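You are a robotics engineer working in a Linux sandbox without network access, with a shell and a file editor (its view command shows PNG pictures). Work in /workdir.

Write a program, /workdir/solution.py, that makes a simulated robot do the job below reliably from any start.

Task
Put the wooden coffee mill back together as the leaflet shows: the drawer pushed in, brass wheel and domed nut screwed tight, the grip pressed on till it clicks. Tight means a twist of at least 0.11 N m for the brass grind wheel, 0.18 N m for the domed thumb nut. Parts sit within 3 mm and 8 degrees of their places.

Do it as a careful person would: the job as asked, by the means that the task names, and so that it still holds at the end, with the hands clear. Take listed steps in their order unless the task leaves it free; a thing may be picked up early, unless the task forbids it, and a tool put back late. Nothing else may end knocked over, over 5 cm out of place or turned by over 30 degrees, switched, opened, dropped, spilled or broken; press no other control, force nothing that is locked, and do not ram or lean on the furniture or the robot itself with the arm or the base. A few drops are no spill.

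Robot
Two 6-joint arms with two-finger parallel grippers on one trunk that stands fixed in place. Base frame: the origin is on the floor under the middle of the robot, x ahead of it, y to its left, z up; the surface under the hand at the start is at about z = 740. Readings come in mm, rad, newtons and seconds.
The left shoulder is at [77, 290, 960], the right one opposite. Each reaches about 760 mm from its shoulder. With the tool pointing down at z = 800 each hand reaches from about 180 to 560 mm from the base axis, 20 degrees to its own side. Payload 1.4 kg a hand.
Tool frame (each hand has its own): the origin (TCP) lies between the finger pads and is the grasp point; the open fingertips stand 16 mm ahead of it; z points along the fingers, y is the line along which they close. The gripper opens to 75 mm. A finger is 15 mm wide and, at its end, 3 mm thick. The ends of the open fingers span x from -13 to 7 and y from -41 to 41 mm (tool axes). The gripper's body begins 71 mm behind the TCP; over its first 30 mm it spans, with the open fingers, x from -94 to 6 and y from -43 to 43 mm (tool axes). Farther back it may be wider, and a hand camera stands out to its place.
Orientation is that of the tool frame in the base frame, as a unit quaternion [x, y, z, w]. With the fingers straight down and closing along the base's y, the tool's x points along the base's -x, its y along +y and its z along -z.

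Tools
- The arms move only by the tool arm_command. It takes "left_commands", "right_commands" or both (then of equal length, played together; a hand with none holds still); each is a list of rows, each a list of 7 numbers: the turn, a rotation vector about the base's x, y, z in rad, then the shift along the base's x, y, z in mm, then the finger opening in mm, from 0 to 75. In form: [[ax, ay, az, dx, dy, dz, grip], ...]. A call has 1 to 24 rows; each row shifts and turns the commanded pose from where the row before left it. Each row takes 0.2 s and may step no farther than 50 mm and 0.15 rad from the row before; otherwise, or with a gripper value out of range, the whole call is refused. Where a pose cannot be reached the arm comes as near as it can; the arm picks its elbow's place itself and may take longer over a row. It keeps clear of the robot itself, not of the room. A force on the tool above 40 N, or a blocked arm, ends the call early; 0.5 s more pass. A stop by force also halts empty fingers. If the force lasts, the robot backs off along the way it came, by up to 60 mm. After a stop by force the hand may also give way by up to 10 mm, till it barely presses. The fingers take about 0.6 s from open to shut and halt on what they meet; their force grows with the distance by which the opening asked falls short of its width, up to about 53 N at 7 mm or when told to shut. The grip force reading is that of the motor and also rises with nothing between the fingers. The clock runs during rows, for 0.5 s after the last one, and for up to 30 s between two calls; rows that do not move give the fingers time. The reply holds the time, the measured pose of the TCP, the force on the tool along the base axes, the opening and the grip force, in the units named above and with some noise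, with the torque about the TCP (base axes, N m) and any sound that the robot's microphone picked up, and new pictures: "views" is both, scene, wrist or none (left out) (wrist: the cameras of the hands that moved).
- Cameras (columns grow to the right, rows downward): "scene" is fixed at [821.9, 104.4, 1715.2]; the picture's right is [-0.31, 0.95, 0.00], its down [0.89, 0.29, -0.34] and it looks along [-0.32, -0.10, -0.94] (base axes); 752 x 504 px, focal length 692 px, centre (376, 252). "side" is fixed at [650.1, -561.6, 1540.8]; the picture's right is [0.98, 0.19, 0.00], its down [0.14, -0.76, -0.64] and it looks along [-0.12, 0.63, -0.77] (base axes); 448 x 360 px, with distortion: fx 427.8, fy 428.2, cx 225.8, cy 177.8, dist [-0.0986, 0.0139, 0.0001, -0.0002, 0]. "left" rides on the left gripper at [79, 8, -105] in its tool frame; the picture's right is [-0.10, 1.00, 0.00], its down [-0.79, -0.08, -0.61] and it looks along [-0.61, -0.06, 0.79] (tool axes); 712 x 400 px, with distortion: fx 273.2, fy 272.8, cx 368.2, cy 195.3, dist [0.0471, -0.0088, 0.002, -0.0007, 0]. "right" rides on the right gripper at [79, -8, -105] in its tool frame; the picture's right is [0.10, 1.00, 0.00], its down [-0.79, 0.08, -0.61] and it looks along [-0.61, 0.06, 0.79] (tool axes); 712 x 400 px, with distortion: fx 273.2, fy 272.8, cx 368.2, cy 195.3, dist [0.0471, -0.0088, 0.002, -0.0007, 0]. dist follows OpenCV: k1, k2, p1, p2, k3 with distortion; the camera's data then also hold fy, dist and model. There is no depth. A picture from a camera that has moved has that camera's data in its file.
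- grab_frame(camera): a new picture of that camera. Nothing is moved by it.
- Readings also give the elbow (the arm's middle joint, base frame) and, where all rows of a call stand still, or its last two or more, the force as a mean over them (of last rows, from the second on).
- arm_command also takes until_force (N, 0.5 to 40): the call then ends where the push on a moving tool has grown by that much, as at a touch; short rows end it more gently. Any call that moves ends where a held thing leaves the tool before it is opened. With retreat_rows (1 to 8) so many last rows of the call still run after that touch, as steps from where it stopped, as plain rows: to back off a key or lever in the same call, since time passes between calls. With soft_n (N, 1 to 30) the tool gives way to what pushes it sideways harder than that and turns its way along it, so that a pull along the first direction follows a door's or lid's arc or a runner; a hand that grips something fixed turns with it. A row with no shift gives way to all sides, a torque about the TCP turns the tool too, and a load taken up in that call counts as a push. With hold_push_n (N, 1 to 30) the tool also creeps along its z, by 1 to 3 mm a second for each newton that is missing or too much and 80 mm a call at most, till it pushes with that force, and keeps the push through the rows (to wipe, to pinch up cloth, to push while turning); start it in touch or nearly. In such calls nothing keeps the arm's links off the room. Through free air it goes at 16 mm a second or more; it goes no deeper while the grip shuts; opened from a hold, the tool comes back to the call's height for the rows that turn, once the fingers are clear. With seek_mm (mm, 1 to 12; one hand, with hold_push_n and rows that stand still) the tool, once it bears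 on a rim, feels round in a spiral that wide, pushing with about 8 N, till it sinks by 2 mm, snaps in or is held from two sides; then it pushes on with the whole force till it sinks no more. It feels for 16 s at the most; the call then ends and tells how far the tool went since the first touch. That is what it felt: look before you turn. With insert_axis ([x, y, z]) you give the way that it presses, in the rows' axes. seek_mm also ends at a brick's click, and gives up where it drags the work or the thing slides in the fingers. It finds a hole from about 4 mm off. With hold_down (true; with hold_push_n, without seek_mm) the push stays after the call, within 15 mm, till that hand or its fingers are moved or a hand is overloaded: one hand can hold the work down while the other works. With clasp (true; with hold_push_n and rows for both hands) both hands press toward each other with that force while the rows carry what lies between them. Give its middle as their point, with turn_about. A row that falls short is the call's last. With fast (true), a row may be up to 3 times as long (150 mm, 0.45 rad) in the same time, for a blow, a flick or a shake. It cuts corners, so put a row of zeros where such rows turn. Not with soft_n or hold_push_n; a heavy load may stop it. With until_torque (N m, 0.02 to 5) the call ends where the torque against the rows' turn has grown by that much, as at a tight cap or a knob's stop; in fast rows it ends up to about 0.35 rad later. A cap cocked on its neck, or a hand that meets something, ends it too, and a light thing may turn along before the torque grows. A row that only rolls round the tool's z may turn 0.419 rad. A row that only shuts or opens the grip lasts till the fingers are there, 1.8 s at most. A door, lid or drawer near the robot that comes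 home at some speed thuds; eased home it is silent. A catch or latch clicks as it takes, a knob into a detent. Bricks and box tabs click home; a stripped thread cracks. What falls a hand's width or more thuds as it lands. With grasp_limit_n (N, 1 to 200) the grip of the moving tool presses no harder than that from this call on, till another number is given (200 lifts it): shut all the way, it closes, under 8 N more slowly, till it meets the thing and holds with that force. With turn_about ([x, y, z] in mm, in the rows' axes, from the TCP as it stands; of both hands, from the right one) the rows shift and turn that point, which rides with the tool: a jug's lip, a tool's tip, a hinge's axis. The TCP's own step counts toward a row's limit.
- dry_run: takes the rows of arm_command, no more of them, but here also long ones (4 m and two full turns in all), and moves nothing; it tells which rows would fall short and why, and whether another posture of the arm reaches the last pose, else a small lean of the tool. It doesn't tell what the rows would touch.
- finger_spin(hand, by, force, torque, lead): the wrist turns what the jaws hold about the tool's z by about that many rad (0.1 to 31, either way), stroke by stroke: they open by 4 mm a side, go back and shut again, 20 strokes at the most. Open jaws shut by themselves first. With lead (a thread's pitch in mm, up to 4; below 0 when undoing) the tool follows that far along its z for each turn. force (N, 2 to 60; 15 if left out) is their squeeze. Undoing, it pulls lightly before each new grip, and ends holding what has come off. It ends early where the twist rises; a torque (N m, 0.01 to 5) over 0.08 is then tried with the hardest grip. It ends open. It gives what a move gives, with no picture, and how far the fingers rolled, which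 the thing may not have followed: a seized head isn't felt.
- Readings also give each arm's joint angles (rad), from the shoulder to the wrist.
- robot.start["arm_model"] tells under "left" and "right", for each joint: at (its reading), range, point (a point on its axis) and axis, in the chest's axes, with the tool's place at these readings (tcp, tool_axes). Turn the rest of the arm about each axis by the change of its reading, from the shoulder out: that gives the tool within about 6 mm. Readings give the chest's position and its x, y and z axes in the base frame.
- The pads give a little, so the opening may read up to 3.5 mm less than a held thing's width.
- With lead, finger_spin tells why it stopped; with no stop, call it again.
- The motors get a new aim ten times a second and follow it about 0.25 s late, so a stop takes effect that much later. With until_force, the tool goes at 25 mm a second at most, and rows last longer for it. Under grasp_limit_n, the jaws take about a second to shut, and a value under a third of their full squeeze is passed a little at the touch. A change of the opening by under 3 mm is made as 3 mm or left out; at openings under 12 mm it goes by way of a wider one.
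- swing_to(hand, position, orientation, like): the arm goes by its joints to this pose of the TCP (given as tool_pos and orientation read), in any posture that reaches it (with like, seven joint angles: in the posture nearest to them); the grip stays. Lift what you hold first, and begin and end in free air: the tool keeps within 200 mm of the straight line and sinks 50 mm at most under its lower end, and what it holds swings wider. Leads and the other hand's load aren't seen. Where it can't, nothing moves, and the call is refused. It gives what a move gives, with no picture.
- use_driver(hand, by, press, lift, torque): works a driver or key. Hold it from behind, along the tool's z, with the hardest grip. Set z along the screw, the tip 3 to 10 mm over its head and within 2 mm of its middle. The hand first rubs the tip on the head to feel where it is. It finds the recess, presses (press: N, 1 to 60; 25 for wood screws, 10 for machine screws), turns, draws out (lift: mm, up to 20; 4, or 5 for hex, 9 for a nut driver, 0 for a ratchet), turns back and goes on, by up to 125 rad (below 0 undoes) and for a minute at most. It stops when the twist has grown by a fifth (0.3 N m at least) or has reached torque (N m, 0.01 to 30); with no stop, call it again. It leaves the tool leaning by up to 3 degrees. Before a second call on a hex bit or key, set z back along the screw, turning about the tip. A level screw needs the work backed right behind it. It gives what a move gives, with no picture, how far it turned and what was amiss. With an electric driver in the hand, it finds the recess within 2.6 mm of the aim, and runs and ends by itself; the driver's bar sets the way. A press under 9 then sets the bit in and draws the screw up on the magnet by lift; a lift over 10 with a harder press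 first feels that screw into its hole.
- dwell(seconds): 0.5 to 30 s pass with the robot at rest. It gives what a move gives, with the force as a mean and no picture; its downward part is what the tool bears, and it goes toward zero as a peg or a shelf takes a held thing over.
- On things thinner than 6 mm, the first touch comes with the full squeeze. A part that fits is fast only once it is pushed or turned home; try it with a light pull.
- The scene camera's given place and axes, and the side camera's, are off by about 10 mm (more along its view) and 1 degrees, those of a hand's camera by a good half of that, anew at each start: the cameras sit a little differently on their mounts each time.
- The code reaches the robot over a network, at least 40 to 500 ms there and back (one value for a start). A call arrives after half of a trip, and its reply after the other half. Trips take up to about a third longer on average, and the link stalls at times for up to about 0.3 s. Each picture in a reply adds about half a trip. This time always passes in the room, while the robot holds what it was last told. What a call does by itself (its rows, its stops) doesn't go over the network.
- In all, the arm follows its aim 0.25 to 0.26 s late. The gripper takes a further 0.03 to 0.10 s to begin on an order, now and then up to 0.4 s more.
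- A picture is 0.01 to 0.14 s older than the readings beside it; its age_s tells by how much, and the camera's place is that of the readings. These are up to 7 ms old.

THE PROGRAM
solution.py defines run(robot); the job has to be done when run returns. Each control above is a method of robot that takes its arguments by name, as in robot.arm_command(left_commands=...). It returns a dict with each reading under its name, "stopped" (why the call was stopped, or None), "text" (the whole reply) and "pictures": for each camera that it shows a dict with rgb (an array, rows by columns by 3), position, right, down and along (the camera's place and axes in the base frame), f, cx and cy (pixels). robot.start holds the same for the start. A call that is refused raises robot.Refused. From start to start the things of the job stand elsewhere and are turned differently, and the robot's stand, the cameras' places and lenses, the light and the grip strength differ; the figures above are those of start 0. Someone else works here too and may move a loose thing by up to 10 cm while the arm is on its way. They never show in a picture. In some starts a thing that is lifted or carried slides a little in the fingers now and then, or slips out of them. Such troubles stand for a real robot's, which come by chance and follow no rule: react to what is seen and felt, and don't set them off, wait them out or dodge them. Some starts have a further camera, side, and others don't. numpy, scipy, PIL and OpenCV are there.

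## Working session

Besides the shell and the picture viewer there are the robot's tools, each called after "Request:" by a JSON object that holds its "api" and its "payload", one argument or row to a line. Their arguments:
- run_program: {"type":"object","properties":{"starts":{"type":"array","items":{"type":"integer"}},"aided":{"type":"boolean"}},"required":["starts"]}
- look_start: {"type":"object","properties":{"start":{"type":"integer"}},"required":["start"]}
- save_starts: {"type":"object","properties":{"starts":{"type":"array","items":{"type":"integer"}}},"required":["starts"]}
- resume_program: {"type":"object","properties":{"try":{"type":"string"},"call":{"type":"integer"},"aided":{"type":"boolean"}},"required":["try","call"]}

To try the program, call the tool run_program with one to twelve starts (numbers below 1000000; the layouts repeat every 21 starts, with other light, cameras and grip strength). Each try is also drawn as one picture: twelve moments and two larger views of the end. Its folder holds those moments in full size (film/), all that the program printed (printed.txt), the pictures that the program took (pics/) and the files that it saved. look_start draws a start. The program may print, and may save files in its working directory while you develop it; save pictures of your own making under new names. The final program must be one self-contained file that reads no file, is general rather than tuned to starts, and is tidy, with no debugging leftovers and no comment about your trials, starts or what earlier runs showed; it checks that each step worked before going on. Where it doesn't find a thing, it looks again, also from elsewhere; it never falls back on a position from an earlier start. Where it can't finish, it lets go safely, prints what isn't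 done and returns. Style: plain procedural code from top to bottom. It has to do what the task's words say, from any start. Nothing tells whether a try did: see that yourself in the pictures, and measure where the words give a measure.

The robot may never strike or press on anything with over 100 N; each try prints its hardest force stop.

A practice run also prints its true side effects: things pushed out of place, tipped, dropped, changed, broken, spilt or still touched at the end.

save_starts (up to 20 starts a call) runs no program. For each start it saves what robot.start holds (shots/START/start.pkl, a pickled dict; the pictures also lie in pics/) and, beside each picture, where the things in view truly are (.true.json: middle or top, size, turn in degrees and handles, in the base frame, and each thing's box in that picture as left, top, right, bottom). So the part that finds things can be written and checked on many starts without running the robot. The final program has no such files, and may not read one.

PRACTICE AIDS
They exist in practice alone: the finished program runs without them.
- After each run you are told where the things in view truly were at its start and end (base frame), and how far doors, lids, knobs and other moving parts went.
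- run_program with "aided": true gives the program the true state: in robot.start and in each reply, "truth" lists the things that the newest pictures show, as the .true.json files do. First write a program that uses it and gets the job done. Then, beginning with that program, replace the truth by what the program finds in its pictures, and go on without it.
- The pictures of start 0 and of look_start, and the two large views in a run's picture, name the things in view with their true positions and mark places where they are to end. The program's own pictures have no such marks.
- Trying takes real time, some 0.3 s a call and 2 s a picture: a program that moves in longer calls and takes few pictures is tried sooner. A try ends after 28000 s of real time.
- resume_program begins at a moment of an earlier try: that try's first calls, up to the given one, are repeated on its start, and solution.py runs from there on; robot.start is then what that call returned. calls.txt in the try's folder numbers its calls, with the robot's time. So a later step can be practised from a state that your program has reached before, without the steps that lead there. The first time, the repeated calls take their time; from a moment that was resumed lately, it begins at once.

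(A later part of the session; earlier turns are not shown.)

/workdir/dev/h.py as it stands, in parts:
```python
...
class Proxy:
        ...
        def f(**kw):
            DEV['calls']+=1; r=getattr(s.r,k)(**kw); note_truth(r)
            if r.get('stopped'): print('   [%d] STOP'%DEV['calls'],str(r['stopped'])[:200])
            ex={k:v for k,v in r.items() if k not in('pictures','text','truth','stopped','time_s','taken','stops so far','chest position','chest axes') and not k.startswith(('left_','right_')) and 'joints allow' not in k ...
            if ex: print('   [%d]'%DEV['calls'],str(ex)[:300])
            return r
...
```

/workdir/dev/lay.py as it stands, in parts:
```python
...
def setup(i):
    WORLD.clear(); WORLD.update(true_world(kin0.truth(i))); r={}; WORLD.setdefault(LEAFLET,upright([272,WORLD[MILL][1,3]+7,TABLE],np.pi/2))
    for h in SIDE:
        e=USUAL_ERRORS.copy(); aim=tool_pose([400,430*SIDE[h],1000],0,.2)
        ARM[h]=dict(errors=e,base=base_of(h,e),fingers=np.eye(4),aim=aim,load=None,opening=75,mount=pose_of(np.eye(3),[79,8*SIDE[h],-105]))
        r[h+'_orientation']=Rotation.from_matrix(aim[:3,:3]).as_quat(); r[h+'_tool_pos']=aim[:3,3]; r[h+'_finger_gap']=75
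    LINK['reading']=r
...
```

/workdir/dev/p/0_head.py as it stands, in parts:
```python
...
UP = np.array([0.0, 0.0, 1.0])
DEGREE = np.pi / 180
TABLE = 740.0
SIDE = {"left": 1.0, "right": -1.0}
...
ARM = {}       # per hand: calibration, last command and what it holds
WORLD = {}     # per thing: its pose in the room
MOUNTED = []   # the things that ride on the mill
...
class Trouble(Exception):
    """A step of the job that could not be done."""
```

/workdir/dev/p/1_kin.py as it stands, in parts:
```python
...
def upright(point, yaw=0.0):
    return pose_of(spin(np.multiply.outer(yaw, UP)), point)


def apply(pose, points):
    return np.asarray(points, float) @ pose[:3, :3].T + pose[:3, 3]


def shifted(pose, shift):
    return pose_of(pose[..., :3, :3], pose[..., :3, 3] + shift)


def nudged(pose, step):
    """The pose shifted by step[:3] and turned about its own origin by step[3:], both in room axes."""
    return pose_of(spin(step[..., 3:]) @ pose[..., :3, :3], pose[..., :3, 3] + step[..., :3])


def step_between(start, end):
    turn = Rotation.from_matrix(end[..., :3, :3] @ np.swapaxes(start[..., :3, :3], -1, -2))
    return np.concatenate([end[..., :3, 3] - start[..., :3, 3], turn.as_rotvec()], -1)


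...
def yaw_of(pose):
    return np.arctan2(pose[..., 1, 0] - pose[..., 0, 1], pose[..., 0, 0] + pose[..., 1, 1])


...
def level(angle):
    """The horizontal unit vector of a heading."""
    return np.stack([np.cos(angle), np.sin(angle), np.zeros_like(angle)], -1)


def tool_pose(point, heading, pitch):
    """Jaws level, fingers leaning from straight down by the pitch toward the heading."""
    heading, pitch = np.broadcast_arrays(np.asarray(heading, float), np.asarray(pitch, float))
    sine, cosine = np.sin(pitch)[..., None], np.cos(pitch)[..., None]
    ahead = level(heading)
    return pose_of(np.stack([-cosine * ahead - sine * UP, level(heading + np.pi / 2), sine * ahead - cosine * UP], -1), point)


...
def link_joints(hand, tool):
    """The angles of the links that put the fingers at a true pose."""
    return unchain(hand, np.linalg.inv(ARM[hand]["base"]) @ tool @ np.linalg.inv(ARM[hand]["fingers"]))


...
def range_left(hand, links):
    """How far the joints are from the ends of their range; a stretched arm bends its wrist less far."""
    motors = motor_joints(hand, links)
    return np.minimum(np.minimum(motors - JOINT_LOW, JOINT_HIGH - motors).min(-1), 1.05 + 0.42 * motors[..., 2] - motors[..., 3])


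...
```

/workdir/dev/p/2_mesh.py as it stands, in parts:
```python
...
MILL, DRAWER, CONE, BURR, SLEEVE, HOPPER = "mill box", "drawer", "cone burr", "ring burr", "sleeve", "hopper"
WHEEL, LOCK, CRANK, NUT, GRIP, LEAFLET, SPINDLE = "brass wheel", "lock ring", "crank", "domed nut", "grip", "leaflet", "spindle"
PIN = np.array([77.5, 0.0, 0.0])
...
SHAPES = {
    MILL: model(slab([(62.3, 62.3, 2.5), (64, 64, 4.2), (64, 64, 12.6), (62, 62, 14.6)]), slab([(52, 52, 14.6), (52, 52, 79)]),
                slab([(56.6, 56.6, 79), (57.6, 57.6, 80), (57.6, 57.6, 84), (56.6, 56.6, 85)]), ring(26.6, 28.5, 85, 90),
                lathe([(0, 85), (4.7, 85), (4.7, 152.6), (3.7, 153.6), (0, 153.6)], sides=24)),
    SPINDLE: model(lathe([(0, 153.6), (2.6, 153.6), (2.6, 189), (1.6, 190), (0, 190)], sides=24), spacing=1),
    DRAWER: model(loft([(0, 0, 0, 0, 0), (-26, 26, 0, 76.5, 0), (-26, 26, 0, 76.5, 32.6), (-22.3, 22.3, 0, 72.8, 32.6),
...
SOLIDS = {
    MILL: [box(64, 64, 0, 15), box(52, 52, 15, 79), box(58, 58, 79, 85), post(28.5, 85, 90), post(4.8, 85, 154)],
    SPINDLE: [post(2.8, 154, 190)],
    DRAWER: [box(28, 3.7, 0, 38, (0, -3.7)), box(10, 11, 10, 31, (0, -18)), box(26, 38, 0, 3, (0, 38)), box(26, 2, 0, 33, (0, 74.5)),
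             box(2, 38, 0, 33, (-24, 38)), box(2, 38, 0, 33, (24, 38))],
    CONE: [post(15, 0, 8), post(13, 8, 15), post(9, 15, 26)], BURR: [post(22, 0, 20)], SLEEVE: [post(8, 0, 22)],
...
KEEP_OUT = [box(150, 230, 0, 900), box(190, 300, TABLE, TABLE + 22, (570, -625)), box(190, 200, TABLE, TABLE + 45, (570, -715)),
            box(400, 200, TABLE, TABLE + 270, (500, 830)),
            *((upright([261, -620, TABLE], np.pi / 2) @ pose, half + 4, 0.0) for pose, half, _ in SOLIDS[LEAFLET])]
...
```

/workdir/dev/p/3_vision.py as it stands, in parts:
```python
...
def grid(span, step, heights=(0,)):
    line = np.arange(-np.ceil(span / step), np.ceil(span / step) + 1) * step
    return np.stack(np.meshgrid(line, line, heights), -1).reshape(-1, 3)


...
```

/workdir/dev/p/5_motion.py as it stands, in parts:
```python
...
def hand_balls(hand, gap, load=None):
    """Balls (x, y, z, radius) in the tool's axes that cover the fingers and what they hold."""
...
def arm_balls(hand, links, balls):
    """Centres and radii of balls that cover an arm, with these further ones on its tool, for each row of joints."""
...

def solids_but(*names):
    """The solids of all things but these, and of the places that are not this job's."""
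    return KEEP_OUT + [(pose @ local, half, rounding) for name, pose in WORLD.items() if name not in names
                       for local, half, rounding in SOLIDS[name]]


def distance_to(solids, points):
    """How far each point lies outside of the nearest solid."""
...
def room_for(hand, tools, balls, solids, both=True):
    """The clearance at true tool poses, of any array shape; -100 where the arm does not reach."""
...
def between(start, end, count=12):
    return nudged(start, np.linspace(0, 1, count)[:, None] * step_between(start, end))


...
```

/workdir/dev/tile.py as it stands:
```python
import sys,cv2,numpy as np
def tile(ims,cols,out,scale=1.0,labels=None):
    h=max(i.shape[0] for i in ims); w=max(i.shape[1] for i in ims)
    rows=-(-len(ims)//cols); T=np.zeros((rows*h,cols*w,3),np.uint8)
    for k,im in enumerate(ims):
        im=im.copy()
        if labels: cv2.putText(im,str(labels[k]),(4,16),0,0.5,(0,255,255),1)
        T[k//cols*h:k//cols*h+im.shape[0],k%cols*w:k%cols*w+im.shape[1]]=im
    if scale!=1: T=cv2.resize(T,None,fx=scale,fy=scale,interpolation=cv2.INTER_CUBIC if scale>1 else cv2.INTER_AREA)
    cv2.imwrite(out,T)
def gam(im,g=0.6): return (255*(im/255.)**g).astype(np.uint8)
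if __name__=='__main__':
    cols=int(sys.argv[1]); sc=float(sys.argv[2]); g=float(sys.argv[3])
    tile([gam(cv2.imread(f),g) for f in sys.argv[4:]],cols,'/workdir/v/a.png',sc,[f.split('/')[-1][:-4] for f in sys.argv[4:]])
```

```bash
cd /workdir/dev; cat > p/7_handle.py <<'E'
# ---------------------------------------------------------------- choosing grasps

CORNER = np.array([5.0, 0.0, 15.0])  # the lowest point of leaning fingers, in the tool's axes
# Per thing: where that corner takes it, and its width there. The mill is taken by its collar, the drawer by front and knob.
GRASP = {MILL: 86.5 * UP, DRAWER: np.array([2, -14.6, 17.5]), CONE: 15.5 * UP, BURR: 8 * UP, SLEEVE: 7 * UP, HOPPER: 41 * UP,
         WHEEL: 3 * UP, LOCK: 2 * UP, CRANK: 8.5 * UP, NUT: 3 * UP, GRIP: 19 * UP}
WIDTH = {MILL: 57, DRAWER: 29, CONE: 18, BURR: 44, SLEEVE: 16, HOPPER: 20, WHEEL: 31, LOCK: 24, CRANK: 22, NUT: 26, GRIP: 29}
# Per part: how high its foot stands on the mill when it is just set on, and when it is home.
SET_ON = {CONE: 85.0, BURR: 85.0, SLEEVE: 111.0, HOPPER: 91.0, WHEEL: 151.0, LOCK: 153.4, CRANK: 161.5, NUT: 183.0, GRIP: 173.0}
HOME = {**SET_ON, WHEEL: 141.0, NUT: 177.0, GRIP: 169.0}
SPINDLE_TOP, PIN_TOP = 190.0, 183.5
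THREAD_PITCH = {WHEEL: 1.5, NUT: 1.0}
TWIST = {WHEEL: 0.2, NUT: 0.28}  # N m
HEADINGS, PITCHES = np.meshgrid(np.arange(0, 360, 5) * DEGREE, np.arange(26, 60, 3) * DEGREE)
STANDING = np.r_[8, 8, 0.3, 1e-3, 1e-3, 0.1]
IN_HAND = np.r_[3, 3, 3, np.full(3, 3 * DEGREE)]


def seat_pose(name, height, turn=0.0):
    """A part's pose at some height over its seat, turned from the way the mill stands."""
    x, y = apply(WORLD[CRANK], PIN)[:2] if name == GRIP else WORLD[SPINDLE][:2, 3]
    return upright([x, y, WORLD[MILL][2, 3] + height], yaw_of(WORLD[MILL]) + turn)


def drawer_pose(mill, out, lift=0.0):
    """The drawer's pose when it is drawn out of a mill by so much."""
    return mill @ upright([0, -44.5 - out, 14 + lift])


def height_of(name):
    return WORLD[name][2, 3] - WORLD[MILL][2, 3]


def tip_for(name):
    return PIN_TOP if name == GRIP else SPINDLE_TOP


def heading_of(tool):
    return np.arctan2(-tool[0, 1], tool[1, 1])


def grasp_pose(name, pose, heading, pitch):
    """The tool's pose for taking a part that stands at this pose, with the heading counted from the part's own."""
    return tool_pose(apply(pose, GRASP[name]), yaw_of(pose) + heading, pitch) @ upright(-CORNER)


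def tool_for(hand, pose):
    """The tool's pose that puts the held part at this pose."""
    return pose @ np.linalg.inv(ARM[hand]["load"][1])


def ease_of(hand, name, pose, lifts=(0, 40), but=()):
    """For each pitch and heading, how well the hand holds a thing at this pose and at some heights above it.

    It is about 140 with room all round, 100 with next to none, and below 0 where it cannot be done.
    """
    suits = {MILL: PITCHES > 46 * DEGREE, DRAWER: (HEADINGS == 0) & (PITCHES < 54 * DEGREE),
             HOPPER: abs(np.sin(HEADINGS)) < 0.55}.get(name, PITCHES > 0)
    tools = grasp_pose(name, pose, HEADINGS[suits], PITCHES[suits])
    balls, solids = hand_balls(hand, WIDTH[name] + 14), solids_but(name, *but)
    room = np.min([room_for(hand, shifted(tools, lift * UP), balls, solids, False) for lift in lifts], axis=0)
    links = link_joints(hand, tools)
    ease = np.full(HEADINGS.shape, -1000.0)
    ease[suits] = np.where(room > 1.5, 100 + 3 * np.minimum(room, 6) + np.minimum(room, 20) + 0.03 * SIDE[hand] * pose[1, 3]
                           - 8 * (links[:, 4] ** 2 + links[:, 5] ** 2) - 60 * (PITCHES[suits] - 0.72) ** 2, room - 900)
    return ease - 30 * np.sin(HEADINGS) ** 2 * (name == HOPPER)


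def best_ease(name, pose, but=()):
    return max(ease_of(hand, name, pose, but=but).max() for hand in SIDE)


def choose_grasp(name, placing, turns):
    """The best way to take a thing and put it where each hand has the given ease, turned by one of some steps of heading.

    Returns how good it is, the hand, its pose for taking the thing, and the turn.
    """
    choices = []
    for hand in placing:
        taking = ease_of(hand, name, WORLD[name])
        ease = np.array([np.minimum(taking, goal) + 0.2 * np.maximum(taking, goal) for goal in
                         (np.roll(placing[hand], -turn, axis=1) for turn in turns)]) / 1.2
        turn, row, column = np.unravel_index(ease.argmax(), ease.shape)
        choices.append((ease.max(), hand, grasp_pose(name, WORLD[name], HEADINGS[row, column], PITCHES[row, column]), HEADINGS[0, turns[turn]]))
    return max(choices, key=lambda choice: choice[0])


def grasp_for_seat(name):
    placing = {hand: ease_of(hand, name, seat_pose(name, SET_ON[name]), (0, tip_for(name) + 22 - SET_ON[name])) for hand in SIDE}
    if name in TWIST:
        placing = {hand: np.min([np.roll(ease, step, axis=1) for step in range(15)], axis=0) for hand, ease in placing.items()}
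    return choose_grasp(name, placing, {CRANK: [0], HOPPER: [0, 36]}.get(name, range(72)))


def loose_things():
    return [name for name in WORLD if name not in (MILL, LEAFLET, *MOUNTED)]


def middle_of(name):
    """The middle of a thing's footprint, in its own axes."""
    points = SHAPES[name]["points"]
    return (points.min(0) + points.max(0)) / 2 * [1, 1, 0]


def footprint(name):
    """Points along the foot of a thing's outline, in its own axes."""
    points = SHAPES[name]["points"] * [1, 1, 0] + 6 * UP
    return points[np.unique(points // 8 @ [1, 99, 0], return_index=True)[1]]


def free_spot(name, needed):
    """A place on the table, away from the needed balls, to which a hand can bring a thing: that grasp and the thing's pose there."""
    spots = grid(340, 20) + [540, 0, TABLE]
    spots = spots[abs(spots[:, 0] - 540) < 150]
    turned = upright(np.zeros(3), 20 * DEGREE if name == DRAWER else yaw_of(WORLD[name]))
    needed = needed[needed[:, 2] - needed[:, 3] < TABLE + 65]
    room = np.minimum(distance_to(solids_but(name), spots[:, None] + apply(turned, footprint(name))).min(1),
                      (distance_to(solids_of(name, turned), needed[:, :3] - spots[:, None]) - needed[:, 3]).min(1, initial=99) + 15)
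    merit = np.minimum(room, 60) - 0.1 * np.linalg.norm(spots - WORLD[name][:3, 3], axis=1) - 0.1 * abs(spots[:, 0] - 560) - 1000 * (room < 25)
    choices = []
    for k in np.argsort(-merit)[:60:2]:
        pose = shifted(turned, spots[k])
        if merit[k] > -500 and sum(choice[0] > 0 for choice in choices) < 4:
            placing = {hand: ease_of(hand, name, pose) for hand in SIDE}
            worth, hand, tool, turn = choose_grasp(name, placing, [0] if name == DRAWER else range(72))
            if name == CRANK:
                worth, hand, tool, turn = choose_grasp(name, placing, [0])
            choices.append((worth + 0.3 * merit[k] + 0.5 * min(placing[hand].max() - 135, 0), hand, tool, pose @ upright(np.zeros(3), turn)))
    if not choices or max(choice[0] for choice in choices) < 0:
        raise Trouble(f"there is no free place for the {name}")
    return max(choices, key=lambda choice: choice[0])[1:]


def plan_sweep(name):
    """A push with the side of the shut fingers that brings a thing within reach: the hand, its first and last pose, and the thing's."""
    pose, others = WORLD[name], solids_but(name)
    middle, foot = apply(pose, middle_of(name)), apply(pose, footprint(name))
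    aside, pitches, rolls = (values.ravel() * DEGREE for values in np.meshgrid([-110, -90, -70, 70, 90, 110], np.arange(20, 72, 7), [-90, -45, 0, 45, 90]))
    best = (0, None, None, None, None)
    for length, bearing in ((length, bearing) for length in (35, 65, 100) for bearing in np.arange(0, 360, 20) * DEGREE):
        way = level(bearing)
        passing = distance_to(others, foot + np.linspace(0.2, 1.1, 6)[:, None, None] * length * way).min()
        if passing < 4:
            continue
        behind = next(step for step in range(0, 99, 2) if distance_to(solids_of(name, pose), middle + 6 * UP - way * np.arange(step, 99)[:, None]).min() > 13)
        tools = tool_pose(middle + 7 * level(bearing + aside) - behind * way, bearing + aside, pitches) @ upright([2, 0, -15]) 
        tools = tool_pose(middle + 7 * level(bearing + aside) - behind * way, bearing + aside, pitches) @ upright(np.zeros(3), rolls) @ upright([2, 0, -15])
        tools = shifted(tools, (2.5 + 7 * abs(tools[:, 2, :1])) * UP)
        for hand in SIDE:
            balls = hand_balls(hand, 0)
            room = np.min([room_for(hand, shifted(tools, shift), balls, others, False) for shift in (45 * UP, (length / 2 + 5) * way, (length + 9) * way, (length + 9) * way + 45 * UP)]
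                          + [room_for(hand, tools, balls, solids_but(), False)], axis=0)
            merit = 3 * np.minimum(room, 5) + np.minimum(room, 15) + min(passing, 15) - 0.15 * length - 25 * np.cos(aside) ** 2 - 1000 * (room < 2)
            if merit.max() + 130 > best[0]:
                worth = merit.max() + min(best_ease(name, shifted(pose, length * way)), best_ease(name, shifted(pose, (length - 12) * way)), 130)
                if worth > best[0]:
                    tool = tools[merit.argmax()]
                    best = (worth, hand, tool, shifted(tool, (length + 9) * way), shifted(pose, length * way))
    if best[0] <= 0:
        raise Trouble(f"the {name} lies where no hand gets at it")
    return best[1:]


def knob_push(mill, solids):
    """The best way for the right hand to push the drawer home with the back of a finger: its room, opening and last pose."""
    headings, pitches, gaps = (values.ravel() for values in np.meshgrid(np.arange(-5, 41, 9) * DEGREE, np.arange(26, 60, 8) * DEGREE, [0, 50]))
    tools = tool_pose(apply(drawer_pose(mill, 0), [2, -31.5, 17]), yaw_of(mill) + headings, pitches) @ upright(-CORNER - np.outer(gaps, [0, 0.5, 0]))
    room = np.zeros(len(tools))
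    for gap in (0, 50):
        room[gaps == gap] = np.min([room_for("right", shifted(tools[gaps == gap], lift * UP - out * mill[:3, 1]), hand_balls("right", gap), solids, False)
                                    for out, lift in ((0, 0), (52, 0), (52, 30))], axis=0)
    best = (np.minimum(room, 12) - 4 * abs(headings)).argmax()
    return room[best], gaps[best], tools[best]


def plan_drawer():
    """A pose of the mill in which the right hand can put the drawer in, the balls of room that this needs, and what lies in them."""
    start, loose = WORLD[MILL], loose_things()
    fixed, pitches = KEEP_OUT + solids_of(LEAFLET, WORLD[LEAFLET]), PITCHES[2:10, 0]
    taking = ease_of("right", DRAWER, WORLD[DRAWER], but=(MILL, SPINDLE))[2:10, 0]
    moves = np.array([[x, y, 0, 0, 0, turn * DEGREE] for x in range(-45, 61, 15) for y in range(-45, 46, 15) for turn in range(0, -76, -8)])
    efforts = 0.15 * np.linalg.norm(moves[:, :2], axis=1) + 15 * abs(moves[:, 5]) + 12 * moves.any(1)
    foot, best = footprint(MILL), (np.inf, None, None, None)
    foot = foot[abs(foot[:, :2]).max(1) > 60]
    for move, effort in zip(moves[efforts.argsort()], np.sort(efforts)):
        if effort > best[0]:
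            break
        mill = nudged(start, move)
        tools = np.array([grasp_pose(DRAWER, drawer_pose(mill, out, lift), 0, pitches) for out, lift in ((98, 0), (66, 0), (38, 0), (98, 35), (38, 32))])
        if (range_left("right", link_joints("right", tools)) < 0.06).any(0).all():
            continue
        swept = np.concatenate([apply(pose, foot) for pose in between(start, mill, 7)[2:]])
        if move.any() and distance_to(fixed, swept).min() < 6:
            continue
        solids, balls = fixed + solids_of(MILL, mill) + solids_of(SPINDLE, mill), hand_balls("right", WIDTH[DRAWER] + 12)
        room = room_for("right", tools, balls, solids, False).min(0)
        push_room, gap, push = knob_push(mill, solids)
        if min(room.max(), push_room) < 3:
            continue
        body = np.concatenate([apply(drawer_pose(mill, out), footprint(DRAWER) - 8 * UP) for out in (60, 100)])
        pushing = np.array([shifted(push, -out * mill[:3, 1]) for out in (0, 26, 52)])
        shared = np.r_[np.c_[body, np.full(len(body), 4.0)], np.c_[swept, np.full(len(swept), 2.0)][:len(swept) * move.any()]]
        for k in np.where(room > 3)[0]:
            centres, radii = arm_balls("right", link_joints("right", tools[:3, k]), balls)
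            needed = np.r_[shared, np.c_[centres.reshape(-1, 3), np.tile(radii, 3)]]
            gaps = {name: (distance_to(solids_of(name, WORLD[name]), part[:, :3]) - part[:, 3]).min(initial=99)
                    for name, part in ((name, needed if name != DRAWER else shared[len(body):]) for name in loose)}
            way = [name for name in loose if gaps[name] < 4 or name == DRAWER and taking[k] < 100]
            cost = effort + 60 * len(way) + 2 * max(12 - min(room[k], push_room), 0) + max(12 - min(gaps[name] for name in loose if name not in way), 0)
            if cost < best[0]:
                best = (cost, mill, needed, way)
    if best[1] is None:
        raise Trouble("the mill cannot be turned so that the drawer goes in")
    return best[1:]
E
python3 - <<'E'
import re
s=open('p/5_motion.py').read()
s=s.replace('''def solids_but(*names):
    """The solids of all things but these, and of the places that are not this job's."""
    return KEEP_OUT + [(pose @ local, half, rounding) for name, pose in WORLD.items() if name not in names
                       for local, half, rounding in SOLIDS[name]]
''','''def solids_of(name, pose):
    return [(pose @ local, half, rounding) for local, half, rounding in SOLIDS[name]]


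def solids_but(*names):
    """The solids of all things but these, and of the places that are not this job's."""
    return KEEP_OUT + [solid for name, pose in WORLD.items() if name not in names for solid in solids_of(name, pose)]
''')
open('p/5_motion.py','w').write(s)
E
cat > t12.py <<'E'
from maps import *
ims=[]
for i in map(int,sys.argv[1:]) if sys.argv[1:] else range(20):
    setup(i); WORLD[SPINDLE]=WORLD[MILL]; MOUNTED[:]=[SPINDLE]; t=time.time(); out='%2d '%i
    try:
        mill,needed,way=plan_drawer(); d=step_between(WORLD[MILL],mill); out+='move %s %.0f -> %s yaw %.0f way %s'%(d[:2],np.degrees(d[5]),mill[:2,3],np.degrees(yaw_of(mill)),[(n,round(best_ease(n,WORLD[n]))) for n in way])
    except Trouble as e: out+=str(e)
    print(out,'%.1fs'%(time.time()-t),flush=True)
E
python3 t12.py
```

```text
 0 the mill cannot be turned so that the drawer goes in 6.1s
 1 the mill cannot be turned so that the drawer goes in 7.4s
 2 the mill cannot be turned so that the drawer goes in 7.2s
 3 the mill cannot be turned so that the drawer goes in 9.1s
 4 the mill cannot be turned so that the drawer goes in 5.6s
 5 the mill cannot be turned so that the drawer goes in 8.8s
 6 the mill cannot be turned so that the drawer goes in 4.7s
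 7 the mill cannot be turned so that the drawer goes in 5.3s
 8 the mill cannot be turned so that the drawer goes in 6.1s
 9 the mill cannot be turned so that the drawer goes in 7.6s
10 the mill cannot be turned so that the drawer goes in 5.4s
11 the mill cannot be turned so that the drawer goes in 4.9s
12 the mill cannot be turned so that the drawer goes in 4.0s
13 the mill cannot be turned so that the drawer goes in 5.2s
14 the mill cannot be turned so that the drawer goes in 5.8s
15 the mill cannot be turned so that the drawer goes in 5.0s
16 the mill cannot be turned so that the drawer goes in 7.3s
17 the mill cannot be turned so that the drawer goes in 4.1s
18 the mill cannot be turned so that the drawer goes in 5.4s
19 the mill cannot be turned so that the drawer goes in 5.0s
```

```bash
cd /workdir/dev; cat > t13.py <<'E'
from maps import *
setup(1); WORLD[SPINDLE]=WORLD[MILL]; MOUNTED[:]=[SPINDLE]
pitches=PITCHES[2:10,0]
for x,yaw in ((505,51),(480,60),(460,70),(520,30)):
    mill=upright([x,-3,TABLE],yaw*DEGREE); fixed=KEEP_OUT+solids_of(LEAFLET,WORLD[LEAFLET])
    tools = np.array([grasp_pose(DRAWER, drawer_pose(mill, out, lift), 0, pitches) for out, lift in ((98, 0), (66, 0), (38, 0), (98, 35), (38, 32))])
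    solids, balls = fixed + solids_of(MILL, mill) + solids_of(SPINDLE, mill), hand_balls("right", WIDTH[DRAWER] + 12)
    print(x,yaw); print(room_for("right", tools, balls, solids, False)); print(knob_push(mill,solids)[:2])
E
python3 t13.py
```

```text
505 51
[[ 7.4 12.  17.5 22.7 27.3 31.2 34.4 27.2]
 [ 8.6 15.7 21.8 23.6 23.3 23.2 23.1 23.1]
 [ 1.1  0.2 -1.2 -2.6 -3.8 -4.6 -4.9 -4.9]
 [ 7.6 14.4 21.7 28.1 33.6 38.3 42.2 45.3]
 [11.2 11.2 11.1 10.6  9.9  9.2  8.6  8. ]]
(np.float64(11.796927191541421), np.int64(50))
480 60
[[   1.7    6.1   11.6   17.    21.8   25.9   29.4   27.2]
 [   6.2   13.3   19.4   23.6   23.3   23.2   23.1   23.1]
 [   1.1    0.2   -1.2   -2.6   -3.8   -4.6   -4.9   -4.9]
 [-100.     7.9   15.4   22.1   27.8   32.7   36.8   40.1]
 [  11.2   11.2   11.1   10.6    9.9    9.2    8.6    8. ]]
(np.float64(11.796927191541574), np.int64(50))
460 70
[[-100.    -2.6    1.3    6.1   11.    15.3   19.1   22.4]
 [  -2.     5.4   11.6   16.9   21.4   23.2   23.1   23.1]
 [   1.1    0.2   -1.2   -2.6   -3.8   -4.6   -4.9   -4.9]
 [-100.  -100.     2.5    9.3   15.5   20.9   25.4   29.2]
 [  11.2   11.2   11.1   10.6    9.9    9.2    8.6    8. ]]
(np.float64(11.796927191541467), np.int64(0))
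520 30
[[33.8 38.7 38.7 38.7 38.7 38.6 35.  27.2]
 [24.9 24.5 24.  23.6 23.3 23.2 23.1 23.1]
 [ 1.1  0.2 -1.2 -2.6 -3.8 -4.6 -4.9 -4.9]
 [40.5 46.3 50.9 54.9 58.2 60.9 61.9 62. ]
 [11.2 11.2 11.1 10.6  9.9  9.2  8.6  8. ]]
(np.float64(11.796927191541446), np.int64(50))
```

```bash
cd /workdir/dev; sed -i 's/((98, 0), (66, 0), (38, 0), (98, 35), (38, 32))/((94, 0), (70, 0), (46, 0), (94, 35), (46, 32))/; s/((0, 0), (52, 0), (52, 30))/((0, 0), (60, 0), (60, 30))/; s/for out in (0, 26, 52)/for out in (0, 30, 60)/' p/7_handle.py; python3 t12.py
```

```text
 0 move [0. 0.] -48 -> [503. -16.] yaw 54 way [('drawer', -1000)] 9.3s
 1 move [0. 0.] -40 -> [524. -15.] yaw 47 way [] 7.7s
 2 move [0. 0.] 0 -> [452.  -7.] yaw 80 way [] 0.4s
 3 move [0. 0.] -48 -> [500. -14.] yaw 36 way [('drawer', -1000)] 12.1s
 4 move [0. 0.] -24 -> [464.   9.] yaw 71 way [] 5.9s
 5 move [-30.  15.] 0 -> [454.   4.] yaw 79 way [] 9.4s
 6 move [0. 0.] -32 -> [461.  -7.] yaw 66 way [] 4.3s
 7 move [0. 0.] -32 -> [471.  -4.] yaw 71 way [] 6.0s
 8 move [0. 0.] -40 -> [500. -17.] yaw 60 way [] 7.8s
 9 move [0. 0.] -32 -> [483. -19.] yaw 50 way [] 5.6s
10 move [0. 0.] -40 -> [529.  -2.] yaw 61 way [] 7.4s
11 move [0. 0.] -24 -> [465. -23.] yaw 68 way [] 3.6s
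12 move [15.  0.] -16 -> [459. -13.] yaw 78 way [] 4.2s
13 move [0. 0.] 0 -> [451.   3.] yaw 79 way [('drawer', -1000)] 7.7s
14 move [0. 0.] -16 -> [446.  -6.] yaw 67 way [] 5.8s
15 move [0. 0.] -48 -> [465.  -2.] yaw 57 way [] 5.2s
16 move [0. 0.] -8 -> [464.   1.] yaw 71 way [] 6.7s
17 move [15.  0.] -8 -> [460.  -1.] yaw 77 way [] 4.1s
18 move [15. 15.] -64 -> [470.  23.] yaw 20 way [] 8.5s
19 move [0. 0.] -32 -> [462.   5.] yaw 65 way [('cone burr', 122)] 8.3s
```

```bash
cd /workdir/dev; python3 - <<'E'
s=open('p/7_handle.py').read()
s=s.replace('''        tools = tool_pose(middle + 7 * level(bearing + aside) - behind * way, bearing + aside, pitches) @ upright([2, 0, -15]) \n''','')
open('p/7_handle.py','w').write(s)
E
cat > t14.py <<'E'
from maps import *
def desc(tool): 
    z=tool[:3,2]; return 'head %.0f pitch %.0f xz %.1f'%(np.degrees(np.arctan2(z[1],z[0])),np.degrees(np.arccos(-z[2])),tool[2,0])
def sw(n):
    t=time.time(); e=best_ease(n,WORLD[n])
    try:
        hand,a,b,P=plan_sweep(n); print('   sweep',n,'%.0f'%e,WORLD[n][:2,3],'->',P[:2,3],hand,desc(a),'ease %.0f'%best_ease(n,P),'%.1fs'%(time.time()-t)); WORLD[n]=P
    except Trouble as x: print('   !!',x,'%.0f'%e,WORLD[n][:2,3])
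for i in map(int,sys.argv[1:]) if sys.argv[1:] else range(20):
    setup(i); WORLD[SPINDLE]=WORLD[MILL]; MOUNTED[:]=[SPINDLE]; out='%2d '%i
    if best_ease(DRAWER,WORLD[DRAWER])<108: sw(DRAWER)
    WORLD[DRAWER]=drawer_pose(WORLD[MILL],0); MOUNTED.append(DRAWER)
    for n in (CONE,BURR,SLEEVE,HOPPER,WHEEL,LOCK,CRANK,NUT,GRIP):
        if best_ease(n,WORLD[n])<108: sw(n)
        w,h,tool,turn=grasp_for_seat(n); out+=' | %s %s %.0f'%(n[-4:] if n!=CONE else 'cone',h[0],w)
        WORLD[n]=seat_pose(n,HOME[n],turn); MOUNTED.append(n)
    print(out,flush=True)
E
python3 t14.py
```

```text
   !! the drawer lies where no hand gets at it -1000 [ 739.1 -109.1]
   !! the domed nut lies where no hand gets at it -908 [619.  -1.]
 0  | cone r 130 | burr r 114 | eeve r 129 | pper l 120 | heel l 123 | ring l 110 | rank l 128 |  nut r -736 | grip l 141
 1  | cone r 131 | burr r 113 | eeve r 128 | pper r 120 | heel l 127 | ring l 117 | rank l 129 |  nut l 126 | grip l 134
   !! the domed nut lies where no hand gets at it -899 [661. -20.]
 2  | cone r 130 | burr r 113 | eeve r 129 | pper r 120 | heel l 127 | ring l 117 | rank l 129 |  nut l -729 | grip l 141
   !! the drawer lies where no hand gets at it -1000 [ 746.3 -102.4]
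 3  | cone r 123 | burr r 114 | eeve r 127 | pper r 121 | heel l 125 | ring l 117 | rank l 129 |  nut l 126 | grip l 139
 4  | cone l 120 | burr r 114 | eeve r 127 | pper r 119 | heel l 127 | ring l 118 | rank l 130 |  nut l 127 | grip l 140
 5  | cone r 130 | burr r 114 | eeve r 129 | pper r 123 | heel l 127 | ring l 117 | rank l 129 |  nut l 126 | grip l 141
 6  | cone r 126 | burr r 113 | eeve r 129 | pper r 119 | heel l 127 | ring l 118 | rank l 128 |  nut l 126 | grip l 141
 7  | cone r 130 | burr r 114 | eeve r 129 | pper l 119 | heel l 127 | ring l 117 | rank l 129 |  nut l 126 | grip l 140
 8  | cone r 131 | burr r 114 | eeve r 129 | pper r 118 | heel l 127 | ring l 117 | rank l 128 |  nut l 127 | grip l 141
   !! the cone burr lies where no hand gets at it 107 [612. -36.]
 9  | cone r 111 | burr r 112 | eeve r 129 | pper r 123 | heel l 127 | ring l 117 | rank l 129 |  nut l 123 | grip l 140
10  | cone r 129 | burr l 113 | eeve r 129 | pper l 119 | heel l 127 | ring l 118 | rank l 128 |  nut l 126 | grip l 141
11  | cone r 131 | burr r 112 | eeve r 127 | pper r 120 | heel l 127 | ring l 117 | rank l 129 |  nut l 116 | grip l 139
12  | cone r 129 | burr r 114 | eeve r 128 | pper r 119 | heel l 127 | ring l 117 | rank l 129 |  nut l 125 | grip l 141
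   !! the drawer lies where no hand gets at it -1000 [ 756.3 -103. ]
   sweep domed nut 107 [633.  20.] -> [600.1   8. ] left head -50 pitch 55 xz -0.6 ease 126 4.3s
13  | cone r 130 | burr r 113 | eeve r 128 | pper r 123 | heel l 126 | ring l 118 | rank l 130 |  nut r 125 | grip l 124
14  | cone r 125 | burr r 114 | eeve r 129 | pper r 124 | heel l 127 | ring l 118 | rank l 129 |  nut l 116 | grip l 127
15  | cone r 130 | burr r 114 | eeve r 129 | pper l 122 | heel l 127 | ring l 118 | rank l 128 |  nut l 123 | grip l 141
16  | cone r 129 | burr r 113 | eeve r 128 | pper r 123 | heel l 128 | ring l 118 | rank l 130 |  nut l 127 | grip l 141
17  | cone r 130 | burr r 114 | eeve r 129 | pper r 121 | heel l 127 | ring l 118 | rank l 130 |  nut l 126 | grip l 141
   !! the domed nut lies where no hand gets at it -909 [705.   9.]
18  | cone r 129 | burr r 114 | eeve r 128 | pper r 123 | heel l 127 | ring l 118 | rank l 130 |  nut r -737 | grip l 140
19  | cone r 121 | burr r 114 | eeve r 128 | pper r 121 | heel l 127 | ring l 118 | rank l 130 |  nut l 126 | grip l 141
```

```bash
cd /workdir/dev; cat > t15.py <<'E'
from maps import *
setup(0); WORLD[SPINDLE]=WORLD[MILL]; MOUNTED[:]=[SPINDLE]
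WORLD[LEAFLET]=upright([272,0,TABLE],np.pi/2); WORLD[MILL]=WORLD[SPINDLE]=upright([480,0,TABLE],np.pi/2)
for n in list(WORLD):
    if n not in (MILL,SPINDLE,LEAFLET): del WORLD[n]
ys=np.arange(100,-301,-25)
print('drawer yaw -12 / 10'); print('   ',ys)
for yaw in (-12,10,30):
  for x in range(760,660,-15): print(x,np.array([max(best_ease(DRAWER,upright([x,y,TABLE],yaw*DEGREE)),0) for y in ys]).astype(int))
ys=np.arange(0,301,20)
print('nut'); print('   ',ys)
for x in range(760,540,-15): print(x,np.array([max(best_ease(NUT,upright([x,y,TABLE],0)),0) for y in ys]).astype(int))
print('pusher room')
H,P,R=(v.ravel()*DEGREE for v in np.meshgrid(np.arange(-80,81,10),np.arange(20,80,4),np.arange(-105,106,15)))
for x in range(790,540,-15):
    row=[]
    for y in ys[:9]:
        T=tool_pose([x,y,TABLE],H,P)@upright(np.zeros(3),R)@upright([2,0,-15]); T=shifted(T,(2.5+7*abs(T[:,2,:1]))*UP)
        r=room_for('left',T,hand_balls('left',0),solids_but(),False); k=r.argmax(); row.append('%3.0f(%3.0f %2.0f %4.0f)'%(r[k],*np.degrees([H[k],P[k],R[k]])))
    print(x,*row)
E
python3 t15.py
```

```text
drawer yaw -12 / 10
    [ 100   75   50   25    0  -25  -50  -75 -100 -125 -150 -175 -200 -225 -250 -275 -300]
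760 [  0   0   0   0   0   0   0   0   0   0   0   0   0   0 128 134   0]
745 [  0   0   0   0   0   0   0   0   0   0   0 131 133 134 143 135   0]
730 [120   0   0   0   0   0   0   0   0 123 131 140 141 143 144 135   0]
715 [121   0   0   0   0   0   0   0   0 125 135 141 142 143 144 136   0]
700 [124   0   0   0   0   0   0   0   0 126 136 141 142 143 144 136   0]
685 [127   0   0   0   0   0   0   0   0 128 138 141 142 143 144 136   0]
670 [131 118   0   0   0   0   0   0 121 132 140 141 142 143 144 136   0]
760 [0 0 0 0 0 0 0 0 0 0 0 0 0 0 0 0 0]
745 [  0   0   0   0   0   0   0   0   0   0 133 133 134 139 138   0   0]
730 [  0   0   0   0   0   0   0   0 131 132 141 141 143 144 144 132   0]
715 [  0   0   0   0   0   0   0 120 132 140 141 142 143 144 145 135   0]
700 [  0   0   0   0   0   0   0 121 132 141 142 143 143 144 145 135   0]
685 [  0   0   0   0   0   0   0 125 134 141 142 143 143 144 145 135   0]
670 [  0   0   0   0   0   0 110 129 138 141 142 143 143 144 145 135   0]
760 [0 0 0 0 0 0 0 0 0 0 0 0 0 0 0 0 0]
745 [0 0 0 0 0 0 0 0 0 0 0 0 0 0 0 0 0]
730 [  0   0   0   0   0   0   0   0   0 125 132 132 132   0   0   0   0]
715 [  0   0   0   0   0   0   0 130 131 139 139 140 140 130 129   0   0]
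700 [  0   0   0   0   0   0 125 133 139 140 140 141 142 138 137 135   0]
685 [  0   0   0   0   0   0 125 133 140 140 141 141 142 142 143 135   0]
670 [  0   0   0   0   0 104 127 135 140 141 141 142 142 142 143 136   0]
nut
    [  0  20  40  60  80 100 120 140 160 180 200 220 240 260 280 300]
760 [0 0 0 0 0 0 0 0 0 0 0 0 0 0 0 0]
745 [  0   0   0   0   0   0   0   0   0 128 129 129 130 130 131 132]
730 [  0   0   0   0   0   0 126 127 127 132 133 134 134 135 136 137]
715 [  0   0   0   0 125 126 131 131 132 133 134 134 135 135 136 137]
700 [  0   0   0 124 129 130 131 132 132 133 134 134 135 135 136 137]
685 [  0   0 122 127 129 131 131 132 132 133 134 134 135 135 136 137]
670 [  0 110 122 127 130 131 131 132 132 133 134 134 135 135 136 137]
655 [  0 117 123 128 130 131 131 132 132 133 134 134 135 135 136 137]
640 [  0 118 125 129 130 131 131 132 132 133 134 134 135 135 136 137]
625 [ 97 119 125 129 130 131 131 132 132 133 134 134 135 135 136 137]
610 [100 116 123 127 130 131 131 132 132 133 134 134 135 135 136 137]
595 [ 96 114 120 123 129 131 131 132 132 133 134 134 135 135 136 137]
580 [  0   0   0 112 123 131 131 132 132 133 134 134 135 135 136 137]
565 [  0   0   0   0 109 130 131 132 132 133 134 134 135 135 136 137]
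550 [  0   0   0   0 109 130 131 132 132 133 134 134 135 135 136 137]
pusher room
790 -100(-80 20 -105) -100(-80 20 -105) -100(-80 20 -105) -100(-80 20 -105) -100(-80 20 -105)  -1(  0 68  -75)   6(-30 64   75)   8(-30 64   60)   8(-20 64   60)
775 -100(-80 20 -105) -100(-80 20 -105) -16(-30 76   75)   2(-10 64  -90)   8(-10 60  -90)   8(-40 64   60)   8(-20 60   60)   9(-10 52 -105)   9(  0 48 -105)
760 -21(-10 76  -75)  -5(-20 68  -90)   5(-20 64  -75)   8(-20 60  -90)   9(-10 52 -105)   9(-10 48 -105)   9(-10 48 -105)   9(-20 44  105)   9(-20 44  105)
745  -7(-50 68   60)   2(-50 68   60)   8(-50 64   60)   9(-20 52 -105)   9(-20 48 -105)   9(-10 44 -105)   9(-30 52   30)   9(-20 52   30)   9(-40 52   30)
730   1(-60 68   60)   8(-30 60  -90)   9(-20 52 -105)   9(-20 44 -105)   9(-40 52   30)   9(-40 52   30)   9(-20 48   15)  10(-10 48    0)  10(-10 48    0)
715   6(-40 64  -75)   9(-30 52 -105)   9(-30 48 -105)   9(-50 52   30)   9(-30 48   15)  10(-30 48    0)  10(-30 48    0)  10(-20 44    0)  10(  0 44    0)
700   8(-40 60  -90)   9(-40 48 -105)   9(-30 40 -105)  10(-40 48    0)  10(-30 48    0)  10(-20 44    0)  10(-30 44    0)  10(-20 40    0)  10(-30 40    0)
685   8(-70 60   60)   9(-40 44 -105)   9(-40 48  -30)  10(-40 48    0)  10(-40 44    0)  10(-30 40    0)  10(-20 40    0)  10(-20 36    0)  10(-30 36    0)
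670   8(-80 60   60)   9(-40 40 -105)   9(-60 48   15)  10(-50 44    0)  10(-40 40    0)  10(-30 36    0)  10(-30 36    0)  10(-20 36    0)  10(-30 32    0)
655   8(-80 60   60)   9(-70 52   30)  10(-60 48    0)  10(-60 44    0)  10(-40 36    0)  10(-30 32    0)  10(-10 32    0)  10(-20 32    0)  10(-10 28    0)
640   8(-60 52  -60)   9(-60 48  -30)  10(-70 48    0)  10(-60 40    0)  10(-50 36    0)  10(-40 32    0)  10(-20 28    0)  10(-30 28    0)  10(-40 28    0)
625   9(-70 56  -60)   9(-60 48  -30)  10(-70 44    0)  10(-40 40    0)  10(-60 32    0)  10(-50 28    0)  10(-30 24    0)  10(  0 24    0)  10(-30 24    0)
610   9(-70 52  -45)   9(-60 32 -105)  10(-70 44    0)  10(-60 36    0)  10(-40 32    0)  10(-50 28    0)  10(-40 24    0)  10( 10 20    0)  10(-30 20    0)
595   9(-70 52  -60)   9(-80 48  -15)  10(-70 44    0)  10(-60 36    0)  10(-40 28    0)  10(-70 24    0)  10(-30 20    0)  10(  0 20    0)  10( 30 20    0)
580   9(-80 48  -75)   9(-70 32 -105)  10(-80 44    0)  10(-60 32    0)  10(-70 28    0)  10(-50 24    0)  10(-40 20    0)  10(-70 20    0)  10(-80 20    0)
565   8(-80 48  -90)   9(-80 36 -105)   9(-80 48  -15)  10(-80 48    0)  10(-50 24    0)  10(-20 20    0)  10(-20 20    0)  10(-70 20    0)  10(-20 20    0)
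550  -4(-80 44 -105)  -3(-80 28  -90)  -2(-80 56   30)   1(-80 48    0)  10(-80 36    0)  10(-30 20    0)  10(-40 20    0)  10(-80 20    0)  10(-80 20    0)
```

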